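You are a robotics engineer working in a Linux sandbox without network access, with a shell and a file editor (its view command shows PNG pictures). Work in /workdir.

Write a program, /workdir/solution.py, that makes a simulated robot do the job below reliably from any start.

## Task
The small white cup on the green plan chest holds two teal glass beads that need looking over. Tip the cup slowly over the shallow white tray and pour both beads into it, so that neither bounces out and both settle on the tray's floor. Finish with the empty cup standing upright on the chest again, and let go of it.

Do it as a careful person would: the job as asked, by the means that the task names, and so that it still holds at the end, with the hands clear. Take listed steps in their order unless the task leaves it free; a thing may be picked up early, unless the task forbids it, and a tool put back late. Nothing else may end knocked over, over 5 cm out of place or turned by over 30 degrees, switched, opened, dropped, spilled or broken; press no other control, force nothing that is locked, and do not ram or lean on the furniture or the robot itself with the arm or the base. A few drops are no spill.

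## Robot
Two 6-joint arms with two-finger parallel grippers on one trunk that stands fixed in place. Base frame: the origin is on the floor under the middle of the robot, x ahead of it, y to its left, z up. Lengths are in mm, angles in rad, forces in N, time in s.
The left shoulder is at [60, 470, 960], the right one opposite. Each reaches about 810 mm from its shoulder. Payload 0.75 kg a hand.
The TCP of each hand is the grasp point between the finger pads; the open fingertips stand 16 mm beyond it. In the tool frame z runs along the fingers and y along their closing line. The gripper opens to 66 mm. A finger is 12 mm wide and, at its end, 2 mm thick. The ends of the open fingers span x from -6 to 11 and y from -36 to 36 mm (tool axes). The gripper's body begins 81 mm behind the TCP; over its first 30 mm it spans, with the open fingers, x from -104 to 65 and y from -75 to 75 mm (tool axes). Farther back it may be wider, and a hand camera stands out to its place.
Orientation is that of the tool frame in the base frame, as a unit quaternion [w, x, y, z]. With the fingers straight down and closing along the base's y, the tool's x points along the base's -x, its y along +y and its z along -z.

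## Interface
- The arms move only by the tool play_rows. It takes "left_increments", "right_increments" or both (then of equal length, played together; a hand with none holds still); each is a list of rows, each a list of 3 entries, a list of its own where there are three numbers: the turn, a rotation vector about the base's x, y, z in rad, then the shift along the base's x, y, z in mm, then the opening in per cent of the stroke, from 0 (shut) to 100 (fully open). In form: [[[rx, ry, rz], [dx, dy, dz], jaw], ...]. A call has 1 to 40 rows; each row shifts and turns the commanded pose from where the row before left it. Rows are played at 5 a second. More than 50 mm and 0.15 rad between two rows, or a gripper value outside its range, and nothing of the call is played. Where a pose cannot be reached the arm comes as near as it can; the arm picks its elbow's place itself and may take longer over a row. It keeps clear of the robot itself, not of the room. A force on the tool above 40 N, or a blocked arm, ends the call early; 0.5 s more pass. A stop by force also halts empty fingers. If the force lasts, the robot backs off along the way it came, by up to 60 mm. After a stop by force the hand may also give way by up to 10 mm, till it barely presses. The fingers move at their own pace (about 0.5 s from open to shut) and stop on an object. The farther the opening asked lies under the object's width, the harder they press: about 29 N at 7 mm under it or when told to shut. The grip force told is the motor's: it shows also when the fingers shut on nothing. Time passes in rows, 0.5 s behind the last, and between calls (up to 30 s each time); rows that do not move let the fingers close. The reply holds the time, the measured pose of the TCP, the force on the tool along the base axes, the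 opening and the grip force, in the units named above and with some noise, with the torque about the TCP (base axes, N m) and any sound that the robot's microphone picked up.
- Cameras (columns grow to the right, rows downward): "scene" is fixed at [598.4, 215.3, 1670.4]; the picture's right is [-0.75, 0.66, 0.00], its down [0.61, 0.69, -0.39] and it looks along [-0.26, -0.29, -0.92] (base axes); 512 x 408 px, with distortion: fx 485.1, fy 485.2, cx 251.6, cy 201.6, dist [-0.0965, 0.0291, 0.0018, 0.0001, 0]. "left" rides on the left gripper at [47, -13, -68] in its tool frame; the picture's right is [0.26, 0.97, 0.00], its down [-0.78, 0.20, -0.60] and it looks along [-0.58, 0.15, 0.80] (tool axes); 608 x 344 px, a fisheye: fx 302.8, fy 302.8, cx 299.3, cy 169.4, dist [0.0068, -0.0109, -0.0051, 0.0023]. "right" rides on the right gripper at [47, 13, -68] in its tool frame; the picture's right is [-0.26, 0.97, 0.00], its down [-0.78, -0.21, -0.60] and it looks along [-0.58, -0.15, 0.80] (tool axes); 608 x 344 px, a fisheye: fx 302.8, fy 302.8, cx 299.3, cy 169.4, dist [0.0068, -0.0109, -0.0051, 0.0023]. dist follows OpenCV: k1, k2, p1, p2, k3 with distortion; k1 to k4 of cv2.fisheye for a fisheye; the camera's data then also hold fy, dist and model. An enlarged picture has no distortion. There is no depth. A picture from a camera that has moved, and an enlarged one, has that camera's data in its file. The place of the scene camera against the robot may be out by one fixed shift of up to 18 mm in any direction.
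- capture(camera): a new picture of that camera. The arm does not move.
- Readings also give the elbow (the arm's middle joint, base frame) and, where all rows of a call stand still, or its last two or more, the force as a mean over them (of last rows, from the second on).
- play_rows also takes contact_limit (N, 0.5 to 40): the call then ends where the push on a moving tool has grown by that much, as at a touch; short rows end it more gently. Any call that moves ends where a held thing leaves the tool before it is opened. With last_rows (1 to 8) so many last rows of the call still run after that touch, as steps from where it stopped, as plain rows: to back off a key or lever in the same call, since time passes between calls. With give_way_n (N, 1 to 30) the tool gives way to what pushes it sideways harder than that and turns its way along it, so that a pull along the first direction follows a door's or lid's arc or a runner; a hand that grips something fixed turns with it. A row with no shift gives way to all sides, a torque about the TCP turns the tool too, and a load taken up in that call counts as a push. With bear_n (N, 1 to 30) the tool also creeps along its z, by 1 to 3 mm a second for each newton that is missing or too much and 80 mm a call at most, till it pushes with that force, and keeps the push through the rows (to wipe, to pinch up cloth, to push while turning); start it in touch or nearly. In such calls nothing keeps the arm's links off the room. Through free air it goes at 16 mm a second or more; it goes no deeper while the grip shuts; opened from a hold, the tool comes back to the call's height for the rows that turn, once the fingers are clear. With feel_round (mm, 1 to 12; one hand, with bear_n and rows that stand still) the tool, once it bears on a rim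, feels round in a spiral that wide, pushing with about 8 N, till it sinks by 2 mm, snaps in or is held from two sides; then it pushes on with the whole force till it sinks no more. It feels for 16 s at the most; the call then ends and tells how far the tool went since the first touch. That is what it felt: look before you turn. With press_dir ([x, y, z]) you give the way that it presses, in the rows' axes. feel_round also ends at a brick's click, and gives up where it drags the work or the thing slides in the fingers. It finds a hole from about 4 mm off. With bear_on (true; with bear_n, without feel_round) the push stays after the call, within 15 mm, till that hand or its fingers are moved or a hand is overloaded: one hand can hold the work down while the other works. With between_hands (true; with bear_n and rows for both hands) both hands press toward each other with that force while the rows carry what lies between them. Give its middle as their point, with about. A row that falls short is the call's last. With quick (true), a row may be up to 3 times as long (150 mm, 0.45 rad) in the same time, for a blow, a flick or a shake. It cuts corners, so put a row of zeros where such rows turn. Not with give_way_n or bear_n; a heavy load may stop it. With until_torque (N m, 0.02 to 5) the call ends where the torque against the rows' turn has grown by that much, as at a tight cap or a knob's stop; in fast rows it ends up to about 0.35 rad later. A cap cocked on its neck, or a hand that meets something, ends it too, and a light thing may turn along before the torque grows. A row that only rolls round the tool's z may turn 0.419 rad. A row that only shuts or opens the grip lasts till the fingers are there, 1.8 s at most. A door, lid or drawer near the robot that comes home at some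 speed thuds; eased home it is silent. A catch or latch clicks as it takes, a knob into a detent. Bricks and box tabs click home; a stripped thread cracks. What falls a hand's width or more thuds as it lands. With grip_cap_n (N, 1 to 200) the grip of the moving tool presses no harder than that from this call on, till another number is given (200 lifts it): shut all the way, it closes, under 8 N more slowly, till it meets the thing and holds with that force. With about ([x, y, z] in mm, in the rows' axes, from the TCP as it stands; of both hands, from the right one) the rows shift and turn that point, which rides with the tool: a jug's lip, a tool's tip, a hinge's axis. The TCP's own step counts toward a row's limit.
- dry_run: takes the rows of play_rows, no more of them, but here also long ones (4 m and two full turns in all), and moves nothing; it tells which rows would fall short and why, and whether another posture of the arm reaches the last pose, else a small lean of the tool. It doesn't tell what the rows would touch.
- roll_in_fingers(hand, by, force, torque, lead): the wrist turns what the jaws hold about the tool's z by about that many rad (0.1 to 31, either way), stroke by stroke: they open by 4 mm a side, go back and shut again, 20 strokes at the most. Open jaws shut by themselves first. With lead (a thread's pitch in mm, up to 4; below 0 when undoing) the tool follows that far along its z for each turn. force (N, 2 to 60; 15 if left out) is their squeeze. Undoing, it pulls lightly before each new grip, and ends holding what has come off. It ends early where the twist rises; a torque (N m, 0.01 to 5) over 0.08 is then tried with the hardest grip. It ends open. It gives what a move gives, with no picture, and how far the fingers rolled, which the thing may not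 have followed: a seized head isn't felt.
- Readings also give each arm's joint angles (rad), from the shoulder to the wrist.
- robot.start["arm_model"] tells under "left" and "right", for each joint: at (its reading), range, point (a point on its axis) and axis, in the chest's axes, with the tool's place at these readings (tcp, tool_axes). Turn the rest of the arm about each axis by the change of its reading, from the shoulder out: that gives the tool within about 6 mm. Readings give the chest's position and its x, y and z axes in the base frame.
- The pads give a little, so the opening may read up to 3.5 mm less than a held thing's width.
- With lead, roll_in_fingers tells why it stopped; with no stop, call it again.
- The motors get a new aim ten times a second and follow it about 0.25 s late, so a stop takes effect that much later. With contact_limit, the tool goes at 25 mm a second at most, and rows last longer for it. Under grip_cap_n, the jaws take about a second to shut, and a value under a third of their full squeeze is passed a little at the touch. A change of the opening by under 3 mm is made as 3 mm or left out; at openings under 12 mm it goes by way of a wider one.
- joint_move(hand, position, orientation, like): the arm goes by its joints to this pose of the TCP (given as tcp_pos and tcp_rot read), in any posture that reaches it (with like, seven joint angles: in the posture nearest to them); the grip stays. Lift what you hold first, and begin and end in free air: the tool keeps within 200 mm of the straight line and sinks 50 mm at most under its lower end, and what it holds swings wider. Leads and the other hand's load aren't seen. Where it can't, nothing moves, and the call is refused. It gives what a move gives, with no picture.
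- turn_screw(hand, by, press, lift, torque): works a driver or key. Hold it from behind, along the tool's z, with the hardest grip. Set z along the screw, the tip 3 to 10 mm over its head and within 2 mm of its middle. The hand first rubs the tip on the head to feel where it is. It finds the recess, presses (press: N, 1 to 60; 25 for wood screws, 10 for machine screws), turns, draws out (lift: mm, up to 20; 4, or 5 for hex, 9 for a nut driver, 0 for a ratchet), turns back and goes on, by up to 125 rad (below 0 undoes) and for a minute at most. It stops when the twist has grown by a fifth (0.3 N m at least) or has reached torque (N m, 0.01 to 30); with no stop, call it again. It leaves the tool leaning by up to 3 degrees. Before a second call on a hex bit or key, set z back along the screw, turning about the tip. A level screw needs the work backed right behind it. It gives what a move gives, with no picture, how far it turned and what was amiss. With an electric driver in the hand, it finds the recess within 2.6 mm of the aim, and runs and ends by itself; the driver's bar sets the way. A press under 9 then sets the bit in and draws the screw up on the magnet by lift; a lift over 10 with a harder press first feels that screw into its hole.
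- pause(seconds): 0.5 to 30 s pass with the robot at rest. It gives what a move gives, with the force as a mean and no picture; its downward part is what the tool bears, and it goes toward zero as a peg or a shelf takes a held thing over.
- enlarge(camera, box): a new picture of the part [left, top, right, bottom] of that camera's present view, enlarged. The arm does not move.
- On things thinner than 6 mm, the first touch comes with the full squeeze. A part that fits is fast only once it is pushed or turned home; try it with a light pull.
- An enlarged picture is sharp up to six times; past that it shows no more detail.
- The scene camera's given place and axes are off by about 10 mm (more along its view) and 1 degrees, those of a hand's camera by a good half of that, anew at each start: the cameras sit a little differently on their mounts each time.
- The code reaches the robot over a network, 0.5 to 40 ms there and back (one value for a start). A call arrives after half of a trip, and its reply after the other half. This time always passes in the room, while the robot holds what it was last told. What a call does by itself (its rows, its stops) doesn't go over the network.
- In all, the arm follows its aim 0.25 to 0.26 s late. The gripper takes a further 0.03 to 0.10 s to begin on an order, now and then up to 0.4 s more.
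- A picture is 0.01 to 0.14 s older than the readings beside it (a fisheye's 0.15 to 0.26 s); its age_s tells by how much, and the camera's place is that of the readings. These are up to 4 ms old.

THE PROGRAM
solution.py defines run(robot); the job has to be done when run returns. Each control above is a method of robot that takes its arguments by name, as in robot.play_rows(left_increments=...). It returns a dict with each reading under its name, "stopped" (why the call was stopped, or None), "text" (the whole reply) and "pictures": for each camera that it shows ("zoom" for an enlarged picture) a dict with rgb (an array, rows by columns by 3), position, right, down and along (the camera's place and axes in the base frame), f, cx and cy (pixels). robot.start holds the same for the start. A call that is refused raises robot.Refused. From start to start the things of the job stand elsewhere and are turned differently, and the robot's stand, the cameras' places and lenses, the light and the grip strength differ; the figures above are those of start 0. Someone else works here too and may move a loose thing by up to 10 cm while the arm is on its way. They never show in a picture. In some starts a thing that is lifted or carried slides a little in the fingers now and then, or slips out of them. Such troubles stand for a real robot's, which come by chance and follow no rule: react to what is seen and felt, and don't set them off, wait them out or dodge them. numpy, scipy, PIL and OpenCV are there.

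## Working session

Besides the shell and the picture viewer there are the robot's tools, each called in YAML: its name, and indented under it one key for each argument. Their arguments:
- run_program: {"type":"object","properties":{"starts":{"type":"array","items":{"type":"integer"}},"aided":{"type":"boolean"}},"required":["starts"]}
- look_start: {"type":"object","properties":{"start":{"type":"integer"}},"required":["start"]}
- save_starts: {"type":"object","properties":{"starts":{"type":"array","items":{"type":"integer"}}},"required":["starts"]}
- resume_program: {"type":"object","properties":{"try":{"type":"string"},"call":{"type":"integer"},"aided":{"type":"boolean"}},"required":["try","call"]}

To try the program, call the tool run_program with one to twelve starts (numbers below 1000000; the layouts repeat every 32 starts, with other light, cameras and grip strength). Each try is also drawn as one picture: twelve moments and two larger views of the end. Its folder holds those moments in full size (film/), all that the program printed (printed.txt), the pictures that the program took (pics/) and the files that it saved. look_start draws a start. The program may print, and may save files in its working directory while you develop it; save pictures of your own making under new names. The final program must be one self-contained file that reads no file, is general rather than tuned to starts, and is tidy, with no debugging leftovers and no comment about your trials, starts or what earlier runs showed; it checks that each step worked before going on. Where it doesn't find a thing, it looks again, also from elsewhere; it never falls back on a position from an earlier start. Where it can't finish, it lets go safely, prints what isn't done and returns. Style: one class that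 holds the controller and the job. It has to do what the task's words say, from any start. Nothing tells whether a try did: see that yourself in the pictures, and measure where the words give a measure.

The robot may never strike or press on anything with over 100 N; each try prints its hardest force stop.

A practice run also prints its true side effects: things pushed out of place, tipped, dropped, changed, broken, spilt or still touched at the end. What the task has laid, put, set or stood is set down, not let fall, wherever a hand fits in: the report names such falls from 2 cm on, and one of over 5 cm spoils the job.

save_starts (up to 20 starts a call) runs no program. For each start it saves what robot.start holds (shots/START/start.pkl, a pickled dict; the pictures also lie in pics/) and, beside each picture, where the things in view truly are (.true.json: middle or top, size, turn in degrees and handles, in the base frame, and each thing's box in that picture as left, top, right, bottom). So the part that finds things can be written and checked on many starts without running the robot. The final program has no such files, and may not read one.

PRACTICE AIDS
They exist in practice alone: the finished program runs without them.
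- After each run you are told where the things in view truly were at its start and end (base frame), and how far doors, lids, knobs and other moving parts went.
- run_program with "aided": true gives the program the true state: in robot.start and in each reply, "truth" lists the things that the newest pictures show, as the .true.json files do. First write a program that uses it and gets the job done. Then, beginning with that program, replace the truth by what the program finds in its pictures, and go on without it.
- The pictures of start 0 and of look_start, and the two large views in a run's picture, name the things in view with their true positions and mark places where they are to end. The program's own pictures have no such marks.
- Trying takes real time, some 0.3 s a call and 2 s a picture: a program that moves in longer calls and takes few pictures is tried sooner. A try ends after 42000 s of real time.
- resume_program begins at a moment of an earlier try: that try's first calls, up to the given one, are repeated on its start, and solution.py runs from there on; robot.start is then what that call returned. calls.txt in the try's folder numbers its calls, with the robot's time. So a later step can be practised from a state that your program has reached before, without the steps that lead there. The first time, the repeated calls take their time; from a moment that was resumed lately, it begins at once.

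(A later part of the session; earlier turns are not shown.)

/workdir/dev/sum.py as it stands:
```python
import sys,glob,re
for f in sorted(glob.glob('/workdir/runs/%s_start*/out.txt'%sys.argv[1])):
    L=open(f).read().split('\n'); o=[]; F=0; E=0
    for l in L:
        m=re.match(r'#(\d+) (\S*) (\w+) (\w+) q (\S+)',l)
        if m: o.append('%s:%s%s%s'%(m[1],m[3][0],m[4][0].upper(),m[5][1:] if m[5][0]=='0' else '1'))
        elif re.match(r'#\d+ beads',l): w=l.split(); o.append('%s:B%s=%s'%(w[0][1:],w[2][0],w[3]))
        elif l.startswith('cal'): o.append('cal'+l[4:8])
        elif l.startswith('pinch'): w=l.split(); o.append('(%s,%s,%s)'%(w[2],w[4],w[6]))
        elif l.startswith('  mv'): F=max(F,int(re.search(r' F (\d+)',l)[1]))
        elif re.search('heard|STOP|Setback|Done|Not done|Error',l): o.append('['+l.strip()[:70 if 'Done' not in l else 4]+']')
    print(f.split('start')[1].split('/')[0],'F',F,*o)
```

run_program:
  starts: [130,131,133,134,135,136,137,138,141,143,144,145]
  aided: true

```text
start 130: the program ran to its end; ended at 88 s after 68 calls; force stops 0; side effects: none; picture: runs/014_start130/film.png
truly, at the start (base frame, mm): glazed cup middle [629.0, 106.0, 808.0], turned 45.0 degrees; developing tray middle [456.0, -57.0, 801.0], turned -135.0 degrees; barrel bead middle [623.0, 100.0, 787.0], turned 45.0 degrees; light box power switch middle [439.0, -213.0, 789.0], turned to -0.0 degrees (shut 0.0, open 50.0)
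truly, at the end (base frame, mm): glazed cup middle [636.0, 104.0, 808.0], turned 54.0 degrees; developing tray middle [456.0, -57.0, 801.0], turned -135.0 degrees; barrel bead middle [630.0, 97.0, 787.0], turned 53.0 degrees; record player speed dial middle [806.0, 134.0, 857.0], turned to 0.0 degrees (shut 0.0, open 60.0); light box power switch middle [439.0, -213.0, 789.0], turned to -0.0 degrees (shut 0.0, open 50.0); plan chest prints drawer middle [743.0, 63.0, 702.0], slid to 0.0 (shut 0.0, open 403.0); studio light switch middle [576.0, -605.0, 1154.0], turned to 50.0 degrees (shut 0.0, open 50.0); tracing sheet middle [608.0, -226.0, 812.0], turned 45.0 degrees
truly, parts that move: light box power switch turns from 0 (shut) to 50 (open) degrees: -0 at the start, -0 to -0 on the way, -0 at the end; record player speed dial turns from 0 (shut) to 60 (open) degrees: 0 at the start, 0 to 0 on the way, 0 at the end; plan chest prints drawer slides from 0 (shut) to 403 (open) mm: 0 at the start, 0 to 0 on the way, 0 at the end; plan chest postcards drawer slides from 0 (shut) to 403 (open) mm: 0 at the start, 0 to 0 on the way, 0 at the end; record player cue lever turns from 0 (shut) to 50 (open) degrees: 0 at the start, 0 to 0 on the way, 0 at the end; record player tone arm turns from 0 (shut) to 32 (open) degrees: 0 at the start, 0 to 0 on the way, 0 at the end; plan chest paintings drawer slides from 0 (shut) to 403 (open) mm: 0 at the start, 0 to 0 on the way, 0 at the end; record player platter turns from 0 (shut) to 360 (open) degrees: 0 at the start, 0 to 0 on the way, 0 at the end

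start 131: the program ran to its end; ended at 92 s after 65 calls; force stops 0; side effects: none; picture: runs/014_start131/film.png
truly, at the start (base frame, mm): glazed cup middle [629.0, 106.0, 808.0], turned 45.0 degrees; developing tray middle [497.0, -2.0, 801.0], turned 49.0 degrees; barrel bead middle [623.0, 100.0, 787.0], turned 45.0 degrees; light box power switch middle [439.0, -213.0, 789.0], turned to -0.0 degrees (shut 0.0, open 50.0)
truly, at the end (base frame, mm): glazed cup middle [635.0, 102.0, 808.0], turned 62.0 degrees; developing tray middle [497.0, -2.0, 801.0], turned 49.0 degrees; barrel bead middle [574.0, 46.0, 785.0], turned -150.0 degrees; barrel bead middle [465.0, 4.0, 787.0], turned -38.0 degrees; light box power switch middle [439.0, -213.0, 789.0], turned to -0.0 degrees (shut 0.0, open 50.0); record player speed dial middle [806.0, 134.0, 857.0], turned to 0.0 degrees (shut 0.0, open 60.0); tracing sheet middle [608.0, -226.0, 812.0], turned 45.0 degrees; light box middle [608.0, -226.0, 793.0], turned -135.0 degrees; plan chest prints drawer middle [743.0, 63.0, 702.0], slid to 0.0 (shut 0.0, open 403.0)
truly, parts that move: light box power switch turns from 0 (shut) to 50 (open) degrees: -0 at the start, -0 to -0 on the way, -0 at the end; record player speed dial turns from 0 (shut) to 60 (open) degrees: 0 at the start, 0 to 0 on the way, 0 at the end; plan chest prints drawer slides from 0 (shut) to 403 (open) mm: 0 at the start, 0 to 0 on the way, 0 at the end; plan chest postcards drawer slides from 0 (shut) to 403 (open) mm: 0 at the start, 0 to 0 on the way, 0 at the end; record player cue lever turns from 0 (shut) to 50 (open) degrees: 0 at the start, 0 to 0 on the way, 0 at the end; record player tone arm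 turns from 0 (shut) to 32 (open) degrees: 0 at the start, 0 to 0 on the way, 0 at the end; plan chest paintings drawer slides from 0 (shut) to 403 (open) mm: 0 at the start, 0 to 0 on the way, 0 at the end; record player platter turns from 0 (shut) to 360 (open) degrees: 0 at the start, 0 to 0 on the way, 0 at the end

start 133: the program ran to its end; ended at 110 s after 82 calls; force stops 0; side effects: none; picture: runs/014_start133/film.png
truly, at the start (base frame, mm): glazed cup middle [629.0, 106.0, 808.0], turned 45.0 degrees; developing tray middle [495.0, -7.0, 801.0], turned 47.0 degrees; barrel bead middle [636.0, 112.0, 787.0], turned 45.0 degrees; barrel bead middle [623.0, 100.0, 787.0], turned 45.0 degrees; light box power switch middle [439.0, -213.0, 789.0], turned to -0.0 degrees (shut 0.0, open 50.0); tracing sheet middle [608.0, -226.0, 812.0], turned 45.0 degrees
truly, at the end (base frame, mm): glazed cup middle [631.0, 104.0, 808.0], turned 59.0 degrees; developing tray middle [495.0, -7.0, 801.0], turned 47.0 degrees; barrel bead middle [619.0, 105.0, 787.0], turned 51.0 degrees; barrel bead middle [624.0, 91.0, 787.0], turned 59.0 degrees; light box power switch middle [439.0, -213.0, 789.0], turned to -0.0 degrees (shut 0.0, open 50.0); record player speed dial middle [806.0, 134.0, 857.0], turned to 0.0 degrees (shut 0.0, open 60.0); tracing sheet middle [608.0, -226.0, 812.0], turned 45.0 degrees; light box plug middle [699.0, -487.0, 936.0], turned -135.0 degrees; light box middle [608.0, -226.0, 793.0], turned -135.0 degrees; plan chest prints drawer middle [743.0, 63.0, 702.0], slid to 0.0 (shut 0.0, open 403.0); light box cord middle [673.0, -452.0, 816.0]
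truly, parts that move: light box power switch turns from 0 (shut) to 50 (open) degrees: -0 at the start, -0 to -0 on the way, -0 at the end; record player speed dial turns from 0 (shut) to 60 (open) degrees: 0 at the start, 0 to 0 on the way, 0 at the end; plan chest prints drawer slides from 0 (shut) to 403 (open) mm: 0 at the start, 0 to 0 on the way, 0 at the end; plan chest postcards drawer slides from 0 (shut) to 403 (open) mm: 0 at the start, 0 to 0 on the way, 0 at the end; record player cue lever turns from 0 (shut) to 50 (open) degrees: 0 at the start, 0 to 0 on the way, 0 at the end; record player tone arm turns from 0 (shut) to 32 (open) degrees: 0 at the start, 0 to 0 on the way, 0 at the end; record player platter turns from 0 (shut) to 360 (open) degrees: 0 at the start, 0 to 0 on the way, 0 at the end; plan chest paintings drawer slides from 0 (shut) to 403 (open) mm: 0 at the start, 0 to 0 on the way, 0 at the end

start 134: the program ran to its end; ended at 95 s after 66 calls; force stops 0; side effects: none; picture: runs/014_start134/film.png
truly, at the start (base frame, mm): glazed cup middle [629.0, 106.0, 808.0], turned 45.0 degrees; developing tray middle [491.0, 3.0, 801.0], turned -134.0 degrees; barrel bead middle [636.0, 112.0, 787.0], turned 45.0 degrees; barrel bead middle [623.0, 100.0, 787.0], turned 45.0 degrees; light box power switch middle [439.0, -213.0, 789.0], turned to -0.0 degrees (shut 0.0, open 50.0)
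truly, at the end (base frame, mm): glazed cup middle [631.0, 112.0, 808.0], turned 55.0 degrees; developing tray middle [491.0, 3.0, 801.0], turned -134.0 degrees; barrel bead middle [508.0, 92.0, 787.0], turned 24.0 degrees; barrel bead middle [430.0, 47.0, 785.0], turned -75.0 degrees; light box power switch middle [439.0, -213.0, 789.0], turned to -0.0 degrees (shut 0.0, open 50.0); record player speed dial middle [806.0, 134.0, 857.0], turned to 0.0 degrees (shut 0.0, open 60.0); tracing sheet middle [608.0, -226.0, 812.0], turned 45.0 degrees; light box middle [608.0, -226.0, 793.0], turned -135.0 degrees; plan chest prints drawer middle [743.0, 63.0, 702.0], slid to 0.0 (shut 0.0, open 403.0)
truly, parts that move: light box power switch turns from 0 (shut) to 50 (open) degrees: -0 at the start, -0 to -0 on the way, -0 at the end; record player speed dial turns from 0 (shut) to 60 (open) degrees: 0 at the start, 0 to 0 on the way, 0 at the end; plan chest prints drawer slides from 0 (shut) to 403 (open) mm: 0 at the start, 0 to 0 on the way, 0 at the end; plan chest postcards drawer slides from 0 (shut) to 403 (open) mm: 0 at the start, 0 to 0 on the way, 0 at the end; record player cue lever turns from 0 (shut) to 50 (open) degrees: 0 at the start, 0 to 0 on the way, 0 at the end; record player tone arm turns from 0 (shut) to 32 (open) degrees: 0 at the start, 0 to 0 on the way, 0 at the end; plan chest paintings drawer slides from 0 (shut) to 403 (open) mm: 0 at the start, 0 to 0 on the way, 0 at the end; record player platter turns from 0 (shut) to 360 (open) degrees: 0 at the start, 0 to 0 on the way, 0 at the end

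start 135: the program ran to its end; ended at 117 s after 76 calls; force stops 0; side effects: none; picture: runs/014_start135/film.png
truly, at the start (base frame, mm): glazed cup middle [629.0, 106.0, 808.0], turned 45.0 degrees; developing tray middle [441.0, -55.0, 801.0], turned -127.0 degrees; barrel bead middle [636.0, 112.0, 787.0], turned 45.0 degrees; barrel bead middle [623.0, 100.0, 787.0], turned 45.0 degrees; light box power switch middle [439.0, -213.0, 789.0], turned to -0.0 degrees (shut 0.0, open 50.0); tracing sheet middle [608.0, -226.0, 812.0], turned 45.0 degrees
truly, at the end (base frame, mm): glazed cup middle [628.0, 106.0, 808.0], turned 57.0 degrees; developing tray middle [441.0, -55.0, 801.0], turned -127.0 degrees; barrel bead middle [409.0, -46.0, 785.0], turned 21.0 degrees; barrel bead middle [401.0, -27.0, 787.0], turned 41.0 degrees; light box power switch middle [439.0, -213.0, 789.0], turned to -0.0 degrees (shut 0.0, open 50.0); record player speed dial middle [806.0, 134.0, 857.0], turned to 0.0 degrees (shut 0.0, open 60.0); plan chest prints drawer middle [743.0, 63.0, 702.0], slid to 0.0 (shut 0.0, open 403.0); tracing sheet middle [608.0, -226.0, 812.0], turned 45.0 degrees; light box middle [608.0, -226.0, 793.0], turned -135.0 degrees
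truly, parts that move: light box power switch turns from 0 (shut) to 50 (open) degrees: -0 at the start, -0 to -0 on the way, -0 at the end; record player speed dial turns from 0 (shut) to 60 (open) degrees: 0 at the start, 0 to 0 on the way, 0 at the end; plan chest prints drawer slides from 0 (shut) to 403 (open) mm: 0 at the start, 0 to 0 on the way, 0 at the end; plan chest postcards drawer slides from 0 (shut) to 403 (open) mm: 0 at the start, 0 to 0 on the way, 0 at the end; record player cue lever turns from 0 (shut) to 50 (open) degrees: 0 at the start, 0 to 0 on the way, 0 at the end; record player tone arm turns from 0 (shut) to 32 (open) degrees: 0 at the start, 0 to 0 on the way, 0 at the end; plan chest paintings drawer slides from 0 (shut) to 403 (open) mm: 0 at the start, 0 to 0 on the way, 0 at the end; record player platter turns from 0 (shut) to 360 (open) degrees: 0 at the start, 0 to 0 on the way, 0 at the end

start 136: the program ran to its end; ended at 107 s after 77 calls; force stops 0; side effects: none; picture: runs/014_start136/film.png
truly, at the start (base frame, mm): glazed cup middle [629.0, 106.0, 808.0], turned 45.0 degrees; developing tray middle [498.0, -4.0, 801.0], turned 47.0 degrees; barrel bead middle [636.0, 112.0, 787.0], turned 45.0 degrees; barrel bead middle [623.0, 100.0, 787.0], turned 45.0 degrees; light box power switch middle [439.0, -213.0, 789.0], turned to -0.0 degrees (shut 0.0, open 50.0)
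truly, at the end (base frame, mm): glazed cup middle [632.0, 111.0, 808.0], turned 49.0 degrees; developing tray middle [498.0, -4.0, 801.0], turned 47.0 degrees; barrel bead middle [620.0, 115.0, 787.0], turned 37.0 degrees; barrel bead middle [622.0, 100.0, 787.0], turned 50.0 degrees; record player speed dial middle [806.0, 134.0, 857.0], turned to 0.0 degrees (shut 0.0, open 60.0); light box power switch middle [439.0, -213.0, 789.0], turned to -0.0 degrees (shut 0.0, open 50.0); studio light switch middle [576.0, -604.0, 1154.0], turned to 50.0 degrees (shut 0.0, open 50.0); plan chest prints drawer middle [743.0, 63.0, 702.0], slid to 0.0 (shut 0.0, open 403.0); tracing sheet middle [608.0, -226.0, 812.0], turned 45.0 degrees; light box middle [608.0, -226.0, 793.0], turned -135.0 degrees
truly, parts that move: light box power switch turns from 0 (shut) to 50 (open) degrees: -0 at the start, -0 to -0 on the way, -0 at the end; record player speed dial turns from 0 (shut) to 60 (open) degrees: 0 at the start, 0 to 0 on the way, 0 at the end; plan chest prints drawer slides from 0 (shut) to 403 (open) mm: 0 at the start, 0 to 0 on the way, 0 at the end; plan chest postcards drawer slides from 0 (shut) to 403 (open) mm: 0 at the start, 0 to 0 on the way, 0 at the end; record player cue lever turns from 0 (shut) to 50 (open) degrees: 0 at the start, 0 to 0 on the way, 0 at the end; record player tone arm turns from 0 (shut) to 32 (open) degrees: 0 at the start, 0 to 0 on the way, 0 at the end; plan chest paintings drawer slides from 0 (shut) to 403 (open) mm: 0 at the start, 0 to 0 on the way, 0 at the end; record player platter turns from 0 (shut) to 360 (open) degrees: 0 at the start, 0 to 0 on the way, 0 at the end

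start 137: the program ran to its end; ended at 169 s after 115 calls; force stops 0; side effects: none; picture: runs/014_start137/film.png
truly, at the start (base frame, mm): glazed cup middle [629.0, 106.0, 808.0], turned 45.0 degrees; developing tray middle [503.0, -20.0, 801.0], turned 43.0 degrees; light box power switch middle [439.0, -213.0, 789.0], turned to -0.0 degrees (shut 0.0, open 50.0)
truly, at the end (base frame, mm): glazed cup middle [633.0, 103.0, 808.0], turned 64.0 degrees; developing tray middle [503.0, -20.0, 801.0], turned 43.0 degrees; barrel bead middle [491.0, 43.0, 785.0], turned 57.0 degrees; barrel bead middle [381.0, -36.0, 787.0], turned 130.0 degrees; light box power switch middle [439.0, -213.0, 789.0], turned to -0.0 degrees (shut 0.0, open 50.0); record player speed dial middle [806.0, 134.0, 857.0], turned to 0.0 degrees (shut 0.0, open 60.0); studio light switch middle [576.0, -605.0, 1154.0], turned to 50.0 degrees (shut 0.0, open 50.0); tracing sheet middle [608.0, -226.0, 812.0], turned 45.0 degrees; plan chest prints drawer middle [743.0, 63.0, 702.0], slid to 0.0 (shut 0.0, open 403.0); light box middle [608.0, -226.0, 793.0], turned -135.0 degrees; light box plug middle [699.0, -487.0, 936.0], turned -135.0 degrees
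truly, parts that move: light box power switch turns from 0 (shut) to 50 (open) degrees: -0 at the start, -0 to -0 on the way, -0 at the end; record player speed dial turns from 0 (shut) to 60 (open) degrees: 0 at the start, 0 to 0 on the way, 0 at the end; plan chest prints drawer slides from 0 (shut) to 403 (open) mm: 0 at the start, 0 to 0 on the way, 0 at the end; plan chest postcards drawer slides from 0 (shut) to 403 (open) mm: 0 at the start, 0 to 0 on the way, 0 at the end; record player cue lever turns from 0 (shut) to 50 (open) degrees: 0 at the start, 0 to 0 on the way, 0 at the end; record player tone arm turns from 0 (shut) to 32 (open) degrees: 0 at the start, 0 to 0 on the way, 0 at the end; plan chest paintings drawer slides from 0 (shut) to 403 (open) mm: 0 at the start, 0 to 0 on the way, 0 at the end; record player platter turns from 0 (shut) to 360 (open) degrees: 0 at the start, 0 to 0 on the way, 0 at the end

start 138: the program ran to its end; ended at 98 s after 66 calls; force stops 0; side effects: none; picture: runs/014_start138/film.png
truly, at the start (base frame, mm): glazed cup middle [629.0, 106.0, 808.0], turned 45.0 degrees; developing tray middle [478.0, -16.0, 801.0], turned -135.0 degrees; barrel bead middle [636.0, 112.0, 787.0], turned 45.0 degrees; barrel bead middle [623.0, 100.0, 787.0], turned 45.0 degrees; light box power switch middle [439.0, -213.0, 789.0], turned to -0.0 degrees (shut 0.0, open 50.0); tracing sheet middle [608.0, -226.0, 812.0], turned 45.0 degrees
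truly, at the end (base frame, mm): glazed cup middle [631.0, 113.0, 808.0], turned 57.0 degrees; developing tray middle [478.0, -16.0, 801.0], turned -135.0 degrees; barrel bead middle [412.0, -66.0, 785.0], turned 164.0 degrees; barrel bead middle [508.0, 29.0, 787.0], turned -26.0 degrees; light box power switch middle [439.0, -213.0, 789.0], turned to -0.0 degrees (shut 0.0, open 50.0); record player speed dial middle [806.0, 134.0, 857.0], turned to 0.0 degrees (shut 0.0, open 60.0); tracing sheet middle [608.0, -226.0, 812.0], turned 45.0 degrees; light box middle [608.0, -226.0, 793.0], turned -135.0 degrees; plan chest prints drawer middle [743.0, 63.0, 702.0], slid to 0.0 (shut 0.0, open 403.0)
truly, parts that move: light box power switch turns from 0 (shut) to 50 (open) degrees: -0 at the start, -0 to -0 on the way, -0 at the end; record player speed dial turns from 0 (shut) to 60 (open) degrees: 0 at the start, 0 to 0 on the way, 0 at the end; plan chest prints drawer slides from 0 (shut) to 403 (open) mm: 0 at the start, 0 to 0 on the way, 0 at the end; plan chest postcards drawer slides from 0 (shut) to 403 (open) mm: 0 at the start, 0 to 0 on the way, 0 at the end; record player cue lever turns from 0 (shut) to 50 (open) degrees: 0 at the start, 0 to 0 on the way, 0 at the end; record player tone arm turns from 0 (shut) to 32 (open) degrees: 0 at the start, 0 to 0 on the way, 0 at the end; plan chest paintings drawer slides from 0 (shut) to 403 (open) mm: 0 at the start, 0 to 0 on the way, 0 at the end; record player platter turns from 0 (shut) to 360 (open) degrees: 0 at the start, 0 to 0 on the way, 0 at the end

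start 141: the program ran to its end; ended at 97 s after 71 calls; force stops 0; side effects: none; picture: runs/014_start141/film.png
truly, at the start (base frame, mm): glazed cup middle [629.0, 106.0, 808.0], turned 45.0 degrees; developing tray middle [493.0, 11.0, 801.0], turned 40.0 degrees; barrel bead middle [636.0, 112.0, 787.0], turned 45.0 degrees; barrel bead middle [623.0, 100.0, 787.0], turned 45.0 degrees; light box power switch middle [439.0, -213.0, 789.0], turned to -0.0 degrees (shut 0.0, open 50.0)
truly, at the end (base frame, mm): glazed cup middle [634.0, 110.0, 808.0], turned 57.0 degrees; developing tray middle [493.0, 10.0, 801.0], turned 40.0 degrees; barrel bead middle [480.0, -9.0, 785.0], turned 53.0 degrees; barrel bead middle [442.0, 30.0, 785.0], turned 111.0 degrees; light box power switch middle [439.0, -213.0, 789.0], turned to -0.0 degrees (shut 0.0, open 50.0); record player speed dial middle [806.0, 134.0, 857.0], turned to 0.0 degrees (shut 0.0, open 60.0); tracing sheet middle [608.0, -226.0, 812.0], turned 45.0 degrees; plan chest prints drawer middle [743.0, 63.0, 702.0], slid to 0.0 (shut 0.0, open 403.0); light box middle [608.0, -226.0, 793.0], turned -135.0 degrees
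truly, parts that move: light box power switch turns from 0 (shut) to 50 (open) degrees: -0 at the start, -0 to -0 on the way, -0 at the end; record player speed dial turns from 0 (shut) to 60 (open) degrees: 0 at the start, 0 to 0 on the way, 0 at the end; plan chest prints drawer slides from 0 (shut) to 403 (open) mm: 0 at the start, 0 to 0 on the way, 0 at the end; plan chest postcards drawer slides from 0 (shut) to 403 (open) mm: 0 at the start, 0 to 0 on the way, 0 at the end; record player cue lever turns from 0 (shut) to 50 (open) degrees: 0 at the start, 0 to 0 on the way, 0 at the end; record player tone arm turns from 0 (shut) to 32 (open) degrees: 0 at the start, 0 to 0 on the way, 0 at the end; plan chest paintings drawer slides from 0 (shut) to 403 (open) mm: 0 at the start, 0 to 0 on the way, 0 at the end; record player platter turns from 0 (shut) to 360 (open) degrees: 0 at the start, 0 to 0 on the way, 0 at the end

start 143: the program ran to its end; ended at 223 s after 181 calls; force stops 0; side effects: none; picture: runs/014_start143/film.png
truly, at the start (base frame, mm): glazed cup middle [629.0, 106.0, 808.0], turned 45.0 degrees; developing tray middle [443.0, -55.0, 801.0], turned -127.0 degrees; barrel bead middle [623.0, 100.0, 787.0], turned 45.0 degrees; light box power switch middle [439.0, -213.0, 789.0], turned to -0.0 degrees (shut 0.0, open 50.0)
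truly, at the end (base frame, mm): glazed cup middle [745.0, 205.0, 808.0], turned 104.0 degrees; developing tray middle [443.0, -55.0, 801.0], turned -127.0 degrees; barrel bead middle [455.0, -8.0, 785.0], turned -154.0 degrees; barrel bead middle [482.0, -20.0, 785.0], turned -34.0 degrees; record player speed dial middle [806.0, 134.0, 857.0], turned to 0.0 degrees (shut 0.0, open 60.0); light box power switch middle [439.0, -213.0, 789.0], turned to -0.0 degrees (shut 0.0, open 50.0); plan chest prints drawer middle [743.0, 63.0, 702.0], slid to 0.0 (shut 0.0, open 403.0); tracing sheet middle [608.0, -226.0, 812.0], turned 45.0 degrees
truly, parts that move: light box power switch turns from 0 (shut) to 50 (open) degrees: -0 at the start, -0 to -0 on the way, -0 at the end; record player speed dial turns from 0 (shut) to 60 (open) degrees: 0 at the start, 0 to 0 on the way, 0 at the end; plan chest prints drawer slides from 0 (shut) to 403 (open) mm: 0 at the start, 0 to 0 on the way, 0 at the end; plan chest postcards drawer slides from 0 (shut) to 403 (open) mm: 0 at the start, 0 to 0 on the way, 0 at the end; record player cue lever turns from 0 (shut) to 50 (open) degrees: 0 at the start, 0 to 0 on the way, 0 at the end; record player tone arm turns from 0 (shut) to 32 (open) degrees: 0 at the start, 0 to 0 on the way, 0 at the end; plan chest paintings drawer slides from 0 (shut) to 403 (open) mm: 0 at the start, 0 to 0 on the way, 0 at the end; record player platter turns from 0 (shut) to 360 (open) degrees: 0 at the start, 0 to 0 on the way, 0 at the end

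start 144: the program ran to its end; ended at 111 s after 73 calls; force stops 0; side effects: none; picture: runs/014_start144/film.png
truly, at the start (base frame, mm): glazed cup middle [629.0, 106.0, 808.0], turned 45.0 degrees; developing tray middle [465.0, -49.0, 801.0], turned 42.0 degrees; light box power switch middle [439.0, -213.0, 789.0], turned to -0.0 degrees (shut 0.0, open 50.0); tracing sheet middle [608.0, -226.0, 812.0], turned 45.0 degrees
truly, at the end (base frame, mm): glazed cup middle [632.0, 112.0, 808.0], turned 53.0 degrees; developing tray middle [464.0, -49.0, 801.0], turned 42.0 degrees; barrel bead middle [438.0, -58.0, 785.0], turned 145.0 degrees; barrel bead middle [441.0, -140.0, 785.0], turned 46.0 degrees; light box power switch middle [439.0, -213.0, 789.0], turned to -0.0 degrees (shut 0.0, open 50.0); record player speed dial middle [806.0, 134.0, 857.0], turned to 0.0 degrees (shut 0.0, open 60.0); plan chest prints drawer middle [743.0, 63.0, 702.0], slid to 0.0 (shut 0.0, open 403.0); tracing sheet middle [608.0, -226.0, 812.0], turned 45.0 degrees; light box middle [608.0, -226.0, 793.0], turned -135.0 degrees
truly, parts that move: light box power switch turns from 0 (shut) to 50 (open) degrees: -0 at the start, -0 to -0 on the way, -0 at the end; record player speed dial turns from 0 (shut) to 60 (open) degrees: 0 at the start, 0 to 0 on the way, 0 at the end; plan chest prints drawer slides from 0 (shut) to 403 (open) mm: 0 at the start, 0 to 0 on the way, 0 at the end; plan chest postcards drawer slides from 0 (shut) to 403 (open) mm: 0 at the start, 0 to 0 on the way, 0 at the end; record player cue lever turns from 0 (shut) to 50 (open) degrees: 0 at the start, 0 to 0 on the way, 0 at the end; record player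 tone arm turns from 0 (shut) to 32 (open) degrees: 0 at the start, 0 to 0 on the way, 0 at the end; plan chest paintings drawer slides from 0 (shut) to 403 (open) mm: 0 at the start, 0 to 0 on the way, 0 at the end; record player platter turns from 0 (shut) to 360 (open) degrees: 0 at the start, 0 to 0 on the way, 0 at the end

start 145: the program ran to its end; ended at 94 s after 65 calls; force stops 0; side effects: none; picture: runs/014_start145/film.png
truly, at the start (base frame, mm): glazed cup middle [629.0, 106.0, 808.0], turned 45.0 degrees; developing tray middle [494.0, 11.0, 801.0], turned 50.0 degrees; barrel bead middle [623.0, 100.0, 787.0], turned 45.0 degrees; light box power switch middle [439.0, -213.0, 789.0], turned to -0.0 degrees (shut 0.0, open 50.0)
truly, at the end (base frame, mm): glazed cup middle [633.0, 103.0, 808.0], turned 50.0 degrees; developing tray middle [494.0, 11.0, 801.0], turned 50.0 degrees; barrel bead middle [525.0, 68.0, 787.0], turned -97.0 degrees; barrel bead middle [520.0, -61.0, 787.0], turned 9.0 degrees; light box power switch middle [439.0, -213.0, 789.0], turned to -0.0 degrees (shut 0.0, open 50.0); record player speed dial middle [806.0, 134.0, 857.0], turned to 0.0 degrees (shut 0.0, open 60.0); plan chest prints drawer middle [743.0, 63.0, 702.0], slid to 0.0 (shut 0.0, open 403.0); tracing sheet middle [608.0, -226.0, 812.0], turned 45.0 degrees; light box middle [608.0, -226.0, 793.0], turned -135.0 degrees
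truly, parts that move: light box power switch turns from 0 (shut) to 50 (open) degrees: -0 at the start, -0 to -0 on the way, -0 at the end; record player speed dial turns from 0 (shut) to 60 (open) degrees: 0 at the start, 0 to 0 on the way, 0 at the end; plan chest prints drawer slides from 0 (shut) to 403 (open) mm: 0 at the start, 0 to 0 on the way, 0 at the end; plan chest postcards drawer slides from 0 (shut) to 403 (open) mm: 0 at the start, 0 to 0 on the way, 0 at the end; record player cue lever turns from 0 (shut) to 50 (open) degrees: 0 at the start, 0 to 0 on the way, 0 at the end; record player tone arm turns from 0 (shut) to 32 (open) degrees: 0 at the start, 0 to 0 on the way, 0 at the end; plan chest paintings drawer slides from 0 (shut) to 403 (open) mm: 0 at the start, 0 to 0 on the way, 0 at the end; record player platter turns from 0 (shut) to 360 (open) degrees: 0 at the start, 0 to 0 on the way, 0 at the end
```

```bash
cd /workdir; python dev/sum.py 014; tail -32 runs/014_start130/out.txt
```

```text
130 F 21 0:sC.98 1:sT.87 cal0.99 2:lC.99 3:rT.71 4:rT.76 5:rT.61 6:rT.75 7:rT.77 8:rC.38 9:rC.86 (25,50,23) 10:lC.81 (25,50,23) 11:lC.78 12:lC.82 [Setback: the arm cannot go that way] [Setback: the arm cannot go that way] [Setback: the arm cannot go that way] [Setback: the arm cannot go that way] [Setback: the arm cannot go that way] 13:lC.72 14:lC.85 15:rT.64 16:rT.52 17:rT.45 18:rT.39 19:rT.67 20:Br=0 21:sT.85 22:Bs=0 [Setback: the arm cannot go that way] [Not done: 0 of 2 beads are seen in the tray.]
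131 F 27 0:sC1 1:sT.96 cal0.98 2:lC.99 3:rT.96 4:rC.76 (22,48,-19) 5:lC.78 (18,48,-30) 6:lC.76 7:lC.73 8:lC.78 9:rT.74 10:rT.74 11:rT.45 12:rT.76 13:rT.75 14:rC.80 [heard: thud] 15:rT.93 16:Br=2 17:lC.78 18:lC.83 [Done]
133 F 28 0:sC.98 1:sT.98 cal0.98 2:lC1 3:rT.82 4:rC.79 (22,48,-30) 5:lC.75 (26,48,-30) 6:lC.78 7:lC.82 8:lC.87 9:rT.66 10:rT.69 11:rT.78 12:rT.36 13:rT.48 14:rC.00 15:rC.86 [Setback: the tray has moved] [Setback: the arm cannot go that way] [Setback: the arm cannot go that way] [Setback: the arm cannot go that way] [Setback: the arm cannot go that way] 16:lC.81 17:lC.88 18:rT.49 19:rT.59 20:rT.50 21:rT.71 22:rT.33 23:Br=0 24:sT.77 25:sT.57 26:sT.60 27:sT.75 28:sT.67 29:Bs=0 [Setback: the arm cannot go that way] [Not done: 0 of 2 beads are seen in the tray.]
134 F 28 0:sC1 1:sT.94 cal0.98 2:lC.99 3:rT.90 4:rC.79 (22,48,-25) 5:lC.78 (26,48,-8) 6:lC.78 7:lC.81 8:lC.81 9:rT.62 10:rT.42 11:rT.75 12:rT.59 13:rT.36 14:rC.77 [heard: thud, thud] 15:rT.90 16:Br=2 17:lC.80 18:lC.81 [Done]
135 F 30 0:sC1 1:sT.86 cal0.98 2:lC1 3:rT.79 4:rC.89 (22,48,-35) 5:lC.76 (22,48,-35) 6:lC.79 7:lC.87 8:lC.84 9:rT.52 10:rT.54 11:rT.42 12:rT.59 13:rT.33 14:sT.70 15:sT.51 16:sT.51 17:sT.72 18:sT.48 19:sC.81 [heard: thud, thud] 20:rT.75 21:rT.74 22:rT.75 23:rT.58 24:rT.43 25:Br=2 26:lC.86 27:lC.88 [Done]
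136 F 30 0:sC.99 1:sT.95 cal0.99 2:lC1 3:rT.89 4:rC.79 (26,48,-8) 5:lC.80 (26,48,-7) 6:lC.77 7:lC.79 8:lC.86 9:rT.67 10:rT.46 11:rT.68 12:rT.71 13:rT.44 14:rC.26 15:rC.80 [Setback: the tray has moved] [Setback: the arm cannot go that way] [Setback: the arm cannot go that way] [Setback: the arm cannot go that way] [Setback: the arm cannot go that way] 16:lC.81 17:lC.88 18:rT.65 19:rT.65 20:rT.54 21:rT.50 22:rT.83 23:Br=0 24:sT.98 25:Bs=0 [Setback: the arm cannot go that way] [Not done: 0 of 2 beads are seen in the tray.]
137 F 26 0:sC.99 1:sT.87 cal0.98 2:lC.97 3:rT.92 4:rC.81 (22,48,-27) 5:lC.71 (22,48,-29) 6:lC.63 7:lC.44 8:lC.44 9:lC.44 10:lC.32 11:lC.79 12:lC.74 13:rT.68 14:rT.67 15:rT.49 16:rT.66 17:rT.37 18:rC.79 [heard: thud, thud] 19:rT.90 20:Br=1 21:sT.69 22:sT.56 23:sT.53 24:sT.61 25:sT.50 26:Bs=0 27:lC.82 28:rT.64 29:rT.70 30:rT.49 31:rT.62 32:rT.34 33:rC.24 34:rC.80 [Setback: the tray has moved] [Setback: the arm cannot go that way] [Setback: the arm cannot go that way] [Setback: the arm cannot go that way] [Setback: the arm cannot go that way] 35:lC.75 36:lC.77 37:rT.58 38:rT.48 39:rT.42 40:rT.43 41:rT.54 42:Br=0 43:sT.83 44:Bs=2 [Done]
138 F 26 0:sC.99 1:sT.97 cal1.00 2:lC.99 3:rT.81 4:rC.89 (26,48,-28) 5:lC.87 (26,48,-28) 6:lC.74 7:lC.80 8:lC.84 9:rT.68 10:rT.62 11:rT.69 12:rT.67 13:rT.37 14:rC.71 [heard: thud, thud] 15:rT.83 16:Br=2 17:lC.77 18:lC.81 [Done]
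141 F 31 0:sC.99 1:sT.86 cal0.98 2:lC1 3:rT.88 4:rC.76 (22,46,-0) 5:lC.80 (18,46,-4) 6:lC.75 7:lC.90 8:lC.90 9:rT.71 10:rT.51 11:rT.72 12:rT.74 13:rT.40 14:rC.65 15:rC.67 16:sT.82 17:sC.87 [heard: thud, thud] 18:rT.86 19:Br=2 20:lC.87 21:lC.91 [Done]
143 F 26 0:sC1 1:sT.85 cal0.99 2:lC1 3:rT.93 4:rC.92 (22,48,-35) 5:lC.85 (22,48,-35) 6:lC.82 [STOP stopped in row 5 (left hand): the held thing left the tool; the c] [Setback: stopped in row 5 (left hand): the held thing left the tool; t] 7:sC1 8:sT.64 9:sT.52 10:sT.58 11:sT.52 12:lT.58 13:lT.38 14:lT.38 15:lT.37 16:rT.92 17:lC.99 18:rT.77 19:rT.94 20:rC.90 (22,48,-35) 21:lC.79 (22,48,-35) 22:lC.80 [STOP stopped in row 5 (left hand): the held thing left the tool; the c] [Setback: stopped in row 5 (left hand): the held thing left the tool; t] 23:sC.21 24:sC.17 25:sC.99 26:sT.53 27:sT.58 28:sT.73 29:sT.43 30:lC.99 31:rT.88 32:rC.89 (17,50,-35) 33:lC.81 (20,52,-35) 34:lC.79 [STOP stopped in row 6 (left hand): the held thing left the tool; the c] [Setback: stopped in row 6 (left hand): the held thing left the tool; t] 35:sC.18 36:sC.19 37:sC.30 38:sC.39 39:sT.51 40:sT.58 41:sT.72 42:sT.46 43:lC.99 44:lT.44 45:lT.24 46:lT.32 47:lT.37 48:rT.94 49:lC.99 50:rT.88 51:rC.86 (23,58,-28) 52:lC.77 (23,58,-28) 53:lC.73 54:lC.81 55:lC.92 56:rT.76 57:rT.39 58:rT.79 59:rT.28 60:rT.26 61:rC.78 62:rT.92 63:Br=2 64:lC.80 65:lC.89 [Done]
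144 F 28 0:sC1 1:sT.89 cal0.94 2:lC.99 3:rT.76 4:rT.79 5:rT.81 6:rT.55 7:rT.38 8:rC.89 (26,48,-35) 9:lC.78 (26,48,-35) 10:lC.68 11:lC.47 12:lC.47 13:lC.44 14:lC.39 15:lC.83 16:lC.80 17:rT.69 18:rT.55 19:rT.62 20:rT.58 21:rT.39 22:rC.75 [heard: thud, thud] 23:rT.79 24:Br=2 25:lC.79 26:lC.83 [Done]
145 F 28 0:sC.99 1:sT.95 cal0.97 2:lC1 3:rT.93 4:rC.74 (22,48,-8) 5:lC.79 (22,48,-12) 6:lC.77 7:lC.83 8:lC.83 9:rT.69 10:rT.51 11:rT.68 12:rT.39 13:rT.38 14:rC.76 [heard: thud, thud] 15:rT.88 16:Br=2 17:lC.83 18:lC.81 [Done]
  mv t51 retrace<recover [635. 126. 917.] err [-0.2  0.1  0.1] F 4 w 4.3 q [ 67. -48.  32.  47.]
Setback: the arm cannot go that way
  mv t52 recover [635. 127. 942.] err [ 0.2 -1.  -0.5] F 10 w 4.3 q [ 65. -44.  35.  43.]
  mv t53 retrace<recover [635. 126. 917.] err [ 0.1 -1.   1.2] F 7 w 4.3 q [ 67. -48.  32.  47.]
Setback: the arm cannot go that way
  mv t55 recover [635. 126. 943.] err [ 0.4 -0.8 -0.6] F 10 w 4.3 q [ 65. -43.  35.  41.]
  mv t56 retrace<recover [635. 126. 917.] err [-0.4  1.9  1.4] F 7 w 4.3 q [ 67. -48.  33.  47.]
Setback: the arm cannot go that way
  mv t58 recover [634. 128. 943.] err [ 0.3 -1.1 -0.3] F 10 w 4.3 q [ 65. -43.  35.  42.]
  mv t59 retrace<recover [635. 126. 917.] err [0.4 0.2 0.8] F 6 w 4.3 q [ 67. -48.  32.  47.]
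#13 check_hold<check_hold<set_down left cup q 0.72 [636. 102. 912.] d [ 0.5 -0.4 -0.8] ang 1.0
held [ -4.8 -23.8   6.1] [-42.2  12.8 -36.6]
  mv t64 set_down [622. 128. 857.] err [-1.   0.   0.7] F 6 w 4.3 q [ 72. -59.  29.  59.]
  mv t66 set_down [622. 128. 837.] err [ 2.  -0.5 10.3] F 19 w 3.9 q [ 72. -62.  28.  62.]
     truth [('glaz', [629.0, 104.0, 812.0], 12), ('deve', [456.0, -57.0, 801.0], 0)]
wait 52.0 w 33.9
     truth [('glaz', [635.0, 103.0, 809.0], 4), ('deve', [456.0, -57.0, 801.0], 0)]
  mv t72 let_go<set_down [589. 127. 895.] err [ 0.8 -0.1  4.6] F 21 w 33.9 q [ 80. -62.  31.  64.]
#14 see_cup<set_down left cup q 0.85 [629. 102. 840.] d [ 4.2 -1.  -1.5] ang 0.2
  mv t76 look_from<withdraw [491. 201. 990.] err [-0.6 -4.   6.1] F 10 w 65.9 q [ 71.   3.  75. -11.]
#15 count_beads<count_beads<withdraw right tray q 0.64 [ 492. -254.  902.] d [-27.5 -34.3  18.7] ang 2.7
#16 count_beads<count_beads<withdraw right tray q 0.52 [ 512. -255.  886.] d [-13.3   7.3  11.5] ang 3.1
#17 count_beads<count_beads<withdraw right tray q 0.45 [ 590. -214.  818.] d [  9.8   3.6 -20.7] ang 3.3
#18 count_beads<count_beads<withdraw right tray q 0.39 [ 496. -297.  847.] d [-17.  -11.8   8.3] ang 4.5
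#19 count_beads<count_beads<withdraw right tray q 0.67 [442. -87. 840.] d [14.6 20.3  2. ] ang 2.0
     truth [('glaz', [636.0, 104.0, 808.0], 0), ('deve', [456.0, -57.0, 801.0], 0)]
#20 beads right 0
#21 count_beads<count_beads<withdraw scene tray q 0.85 [455. -46. 818.] d [-0.3 -0.2 -0.3] ang 0.0
     truth [('glaz', [636.0, 104.0, 808.0], 0), ('deve', [456.0, -57.0, 801.0], 0), ('barr', [630.0, 97.0, 787.0], 0)]
#22 beads scene 0
Setback: the arm cannot go that way
Not done: 0 of 2 beads are seen in the tray.
```

```bash
cd /workdir; grep -v "^#.*tray\|^reg\|^cal" runs/014_start143/out.txt | cut -c1-260 | sed "s/('deve'[^)]*)//" | head -64; head -24 runs/014_start130/out.txt | cut -c1-200 | grep -v truth
```

```text
#0 look_round<survey scene cup q 1.00 [630.  96. 838.] d [ 7.1 11.2 18.4] ang 0.5
  mv t10 look_from<survey [492. 196. 988.] err [3.5 0.2 9.3] F 21 w 65.9 q [ 69.   1.  76. -10.]
#2 see_cup<survey left cup q 1.00 [627. 112. 840.] d [-2.3 16.2  1.5] ang 1.0
     truth [('glaz', [629.0, 106.0, 808.0], 0), , ('barr', [623.0, 100.0, 787.0], 0)]
#4 survey right cup q 0.92 [641.  91. 831.] d [ -3.4 -11.7   0.6] ang 1.4
pinch az 22 slant 48 overlap -35
  mv t15 pick_up [609. 139. 896.] err [-4.3 -1.2 -2.6] F 17 w 33.9 q [ 78. -46.  27.  47.]
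#5 see_cup<pick_up left cup q 0.85 [631. 113. 837.] d [ 4.1  0.5 -2.8] ang 0.5
pinch az 22 slant 48 overlap -35
  mv t18 pick_up [615. 140. 878.] err [-1.3  1.5  0. ] F 16 w 33.9 q [ 77. -48.  25.  49.]
#6 see_cup<pick_up left cup q 0.82 [632. 113. 837.] d [0.1 0.5 0.3] ang 0.6
  mv t21 pick_up [637. 136. 858.] err [-0.8 -0.7  0.8] F 20 w 33.9 q [ 70. -45.  25.  46.]
  mv t22 pick_up [646. 137. 838.] err [ 2.1 -1.2  2.3] F 20 w 33.9 q [ 67. -46.  24.  46.]
  mv t23 pick_up [646. 137. 838.] err [ 0.3 -0.4  1.5] F 16 w 33.9 q [ 67. -45.  24.  46.]
     truth [('glaz', [628.0, 106.0, 808.0], 2), ]
wait 0.0 w 10.2
     truth [('glaz', [630.0, 110.0, 809.0], 3), ]
  mv t27 pick_up [646. 138. 858.] err [-1.4  2.9 -6.8] F 12 w 6.7 q [ 68. -42.  25.  41.]
   STOP stopped in row 5 (left hand): the held thing left the tool; the commanded pose is now the measured one [9.0, -7.4, 1.1] [0.597, 0.773, 0.0, 1.143, -0.602, 0.522, 0.586]
Setback: stopped in row 5 (left hand): the held thing left the tool; the commanded pose is now the measured one
  mv t30 recover [645. 140. 921.] err [ 3.  -1.6 13.5] F 8 w 0.0 q [ 63. -31.  33.  30.]
  mv t31 retrace<recover [646. 138. 913.] err [-1.6  2.4  3.2] F 6 w 0.0 q [ 66. -34.  31.  33.]
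  mv t34 look_from<recover [492. 211. 987.] err [ 1.4 -3.8 11.5] F 8 w 65.9 q [ 71.   2.  76. -11.]
#7 look_round<survey scene cup q 1.00 [658. 126. 838.] d [ 5.1 11.2 17.5] ang 0.6
  mv t50 look_from<survey [515. 218. 988.] err [ 2.1  1.8 -3.4] F 21 w 65.9 q [ 67.   2.  76. -11.]
#17 see_cup<survey left cup q 0.99 [657. 143. 839.] d [-0.8 16.6  1. ] ang 1.0
     truth [('glaz', [658.0, 136.0, 808.0], 0), , ('barr', [647.0, 127.0, 789.0], 90)]
#20 survey right cup q 0.90 [668. 121. 830.] d [ 11.7 -22.8   1.1] ang 1.2
pinch az 22 slant 48 overlap -35
  mv t59 pick_up [636. 168. 895.] err [-2.4 -1.2 -3.4] F 18 w 33.9 q [ 74. -44.  28.  44.]
#21 see_cup<pick_up left cup q 0.79 [660. 143. 838.] d [ 3.1  0.1 -0.8] ang 0.5
pinch az 22 slant 48 overlap -35
  mv t62 pick_up [641. 169. 879.] err [-0.8  0.7  1. ] F 9 w 33.9 q [ 74. -47.  26.  48.]
#22 see_cup<pick_up left cup q 0.80 [659. 144. 837.] d [-0.4  0.7 -0.6] ang 0.5
  mv t65 pick_up [663. 167. 858.] err [-1.7 -1.5 -2.3] F 20 w 33.9 q [ 67. -43.  26.  43.]
  mv t67 pick_up [673. 168. 838.] err [-1.1 -0.1  4.1] F 19 w 33.9 q [ 64. -42.  25.  42.]
  mv t68 pick_up [673. 168. 838.] err [ 1.  -0.7  3.7] F 21 w 33.9 q [ 63. -43.  25.  43.]
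     truth [('glaz', [658.0, 136.0, 808.0], 0), ]
wait 0.0 w 8.0
     truth [('glaz', [666.0, 135.0, 810.0], 5), ]
  mv t71 pick_up [674. 168. 860.] err [ -0.5  -0.1 -12.2] F 10 w 8.0 q [ 62. -40.  27.  40.]
   STOP stopped in row 5 (left hand): the held thing left the tool; the commanded pose is now the measured one [10.6, -6.0, 1.7] [0.545, 0.824, 0.0, 1.035, -0.59, 0.576, 0.559]
Setback: stopped in row 5 (left hand): the held thing left the tool; the commanded pose is now the measured one
  mv t74 recover [676. 168. 926.] err [ 2.9 -2.5 12.6] F 9 w 0.0 q [ 56. -30.  36.  27.]
  mv t76 retrace<recover [674. 168. 916.] err [-0.9  0.4  3.1] F 4 w 0.0 q [ 60. -33.  33.  31.]
  mv t78 look_from<recover [514. 232. 987.] err [ 1.8  1.5 13.7] F 8 w 65.9 q [69.  1. 77. -9.]
#23 look_round<survey scene cup q 0.21 [541. -69. 572.] d [ -43.7  -91.8 -148.4] ang 1.3
#24 look_round<survey scene cup q 0.17 [797.   3. 766.] d [-15.4  32.6  46.1] ang 0.5
#25 look_round<survey scene cup q 0.99 [704. 157. 837.] d [ 4.4  9.  17. ] ang 0.7
  mv t88 look_from<survey [555. 238. 987.] err [ 2.9 -0.1  1.9] F 25 w 65.9 q [ 55.   2.  81. -10.]
#30 see_cup<survey left cup q 0.99 [704. 172. 840.] d [-0.4 15.1  3. ] ang 1.0
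     truth [('glaz', [706.0, 166.0, 808.0], 0), ]
#32 survey right cup q 0.89 [714. 153. 830.] d [-6.7 -7.4  0.3] ang 0.9
pinch az 17 slant 50 overlap -35
  mv t93 pick_up [681. 198. 896.] err [-2.7 -3.5 -2.3] F 19 w 33.9 q [ 68. -36.  24.  33.]
#33 see_cup<pick_up left cup q 0.81 [707. 173. 838.] d [ 2.8  1.  -2.2] ang 0.6
pinch az 20 slant 52 overlap -35
  mv t96 pick_up [684. 198. 878.] err [-0.7 -2.3  2.1] F 6 w 33.9 q [ 68. -50.  24.  50.]
#34 see_cup<pick_up left cup q 0.79 [707. 173. 838.] d [-0.1  0.9  0.4] ang 0.5
  mv t98 pick_up [707. 197. 860.] err [-3.3  0.9 -4.1] F 22 w 33.9 q [ 61. -45.  24.  45.]
  mv t100 pick_up [718. 199. 841.] err [-0.8 -0.4  2.9] F 24 w 33.6 q [ 55. -44.  25.  43.]
  mv t101 pick_up [718. 199. 841.] err [ 0.6 -0.6  2.1] F 24 w 33.6 q [ 54. -42.  26.  41.]
     truth [('glaz', [706.0, 166.0, 808.0], 0), ]
wait 0.0 w 6.4
#0 look_round<survey scene cup q 0.98 [628. 117. 831.] d [38.  21.7 61.2] ang 0.7
#1 look_round<survey scene tray q 0.87 [456. -46. 818.] d [-14.4  -8.5 -20.1] ang 1.0
  mv t11 look_from<survey [488. 214. 981.] err [0.9 0.1 6.8] F 20 w 65.9 q [ 75.   1.  73. -10.]
cal 0.99 [ 6.6 -3.9 -8.5]
#2 see_cup<survey left cup q 0.99 [624.  94. 849.] d [ -4.3 -22.6  18.1] ang 2.9
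#3 survey right tray q 0.71 [448. -81. 811.] d [ -7.5 -34.9  -6.8] ang 3.3
#4 survey right tray q 0.76 [448. -81. 811.] d [0.6 4.2 2.1] ang 3.2
#5 survey right tray q 0.61 [ 509. -261.  850.] d [-5.8 26.4 22.4] ang 3.7
#6 survey right tray q 0.75 [448. -81. 811.] d [ 8.2 19.1 38. ] ang 3.2
#7 survey right tray q 0.77 [ 527. -249.  864.] d [14.1  8.5  0.8] ang 2.8
#8 survey right cup q 0.38 [679. -85. 922.] d [-16.8  23.6  35.9] ang 2.6
#9 survey right cup q 0.86 [627.  75. 814.] d [  3.6 -19.1 -35.3] ang 1.9
reg [ 521. -230.  893.] d [  65.1 -184.1   74.7] yaw 43
pinch az 25 slant 50 overlap 23
  mv t27 pick_up [595. 123. 897.] err [-0.7  2.7 -1.9] F 17 w 33.9 q [ 81. -63.  28.  67.]
#10 see_cup<pick_up left cup q 0.81 [623. 104. 840.] d [-0.9 10.1 -9.5] ang 2.7
pinch az 25 slant 50 overlap 23
  mv t29 pick_up [602. 129. 881.] err [-0.8 -0.1 -0.8] F 17 w 33.9 q [ 79. -61.  28.  65.]
#11 see_cup<pick_up left cup q 0.78 [622. 105. 839.] d [-1.   0.5 -0.5] ang 0.4
  mv t32 pick_up [624. 127. 861.] err [-0.4  0.9 -1. ] F 20 w 33.9 q [ 72. -60.  28.  62.]
  mv t34 pick_up [634. 127. 841.] err [ 1.1 -0.4  2.7] F 20 w 33.9 q [ 69. -58.  27.  60.]
  mv t35 pick_up [634. 127. 841.] err [ 1.9 -1.1  2.4] F 11 w 33.5 q [ 69. -60.  27.  62.]
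```

```bash
cd /workdir; python dev/show.py 014_130:3,4,6,7,3r 014_133:9,10,11,9r,21 014_135:9,10,12,9r,14 014_131:9,10,12,13,9r
```

```text
(no output)
```

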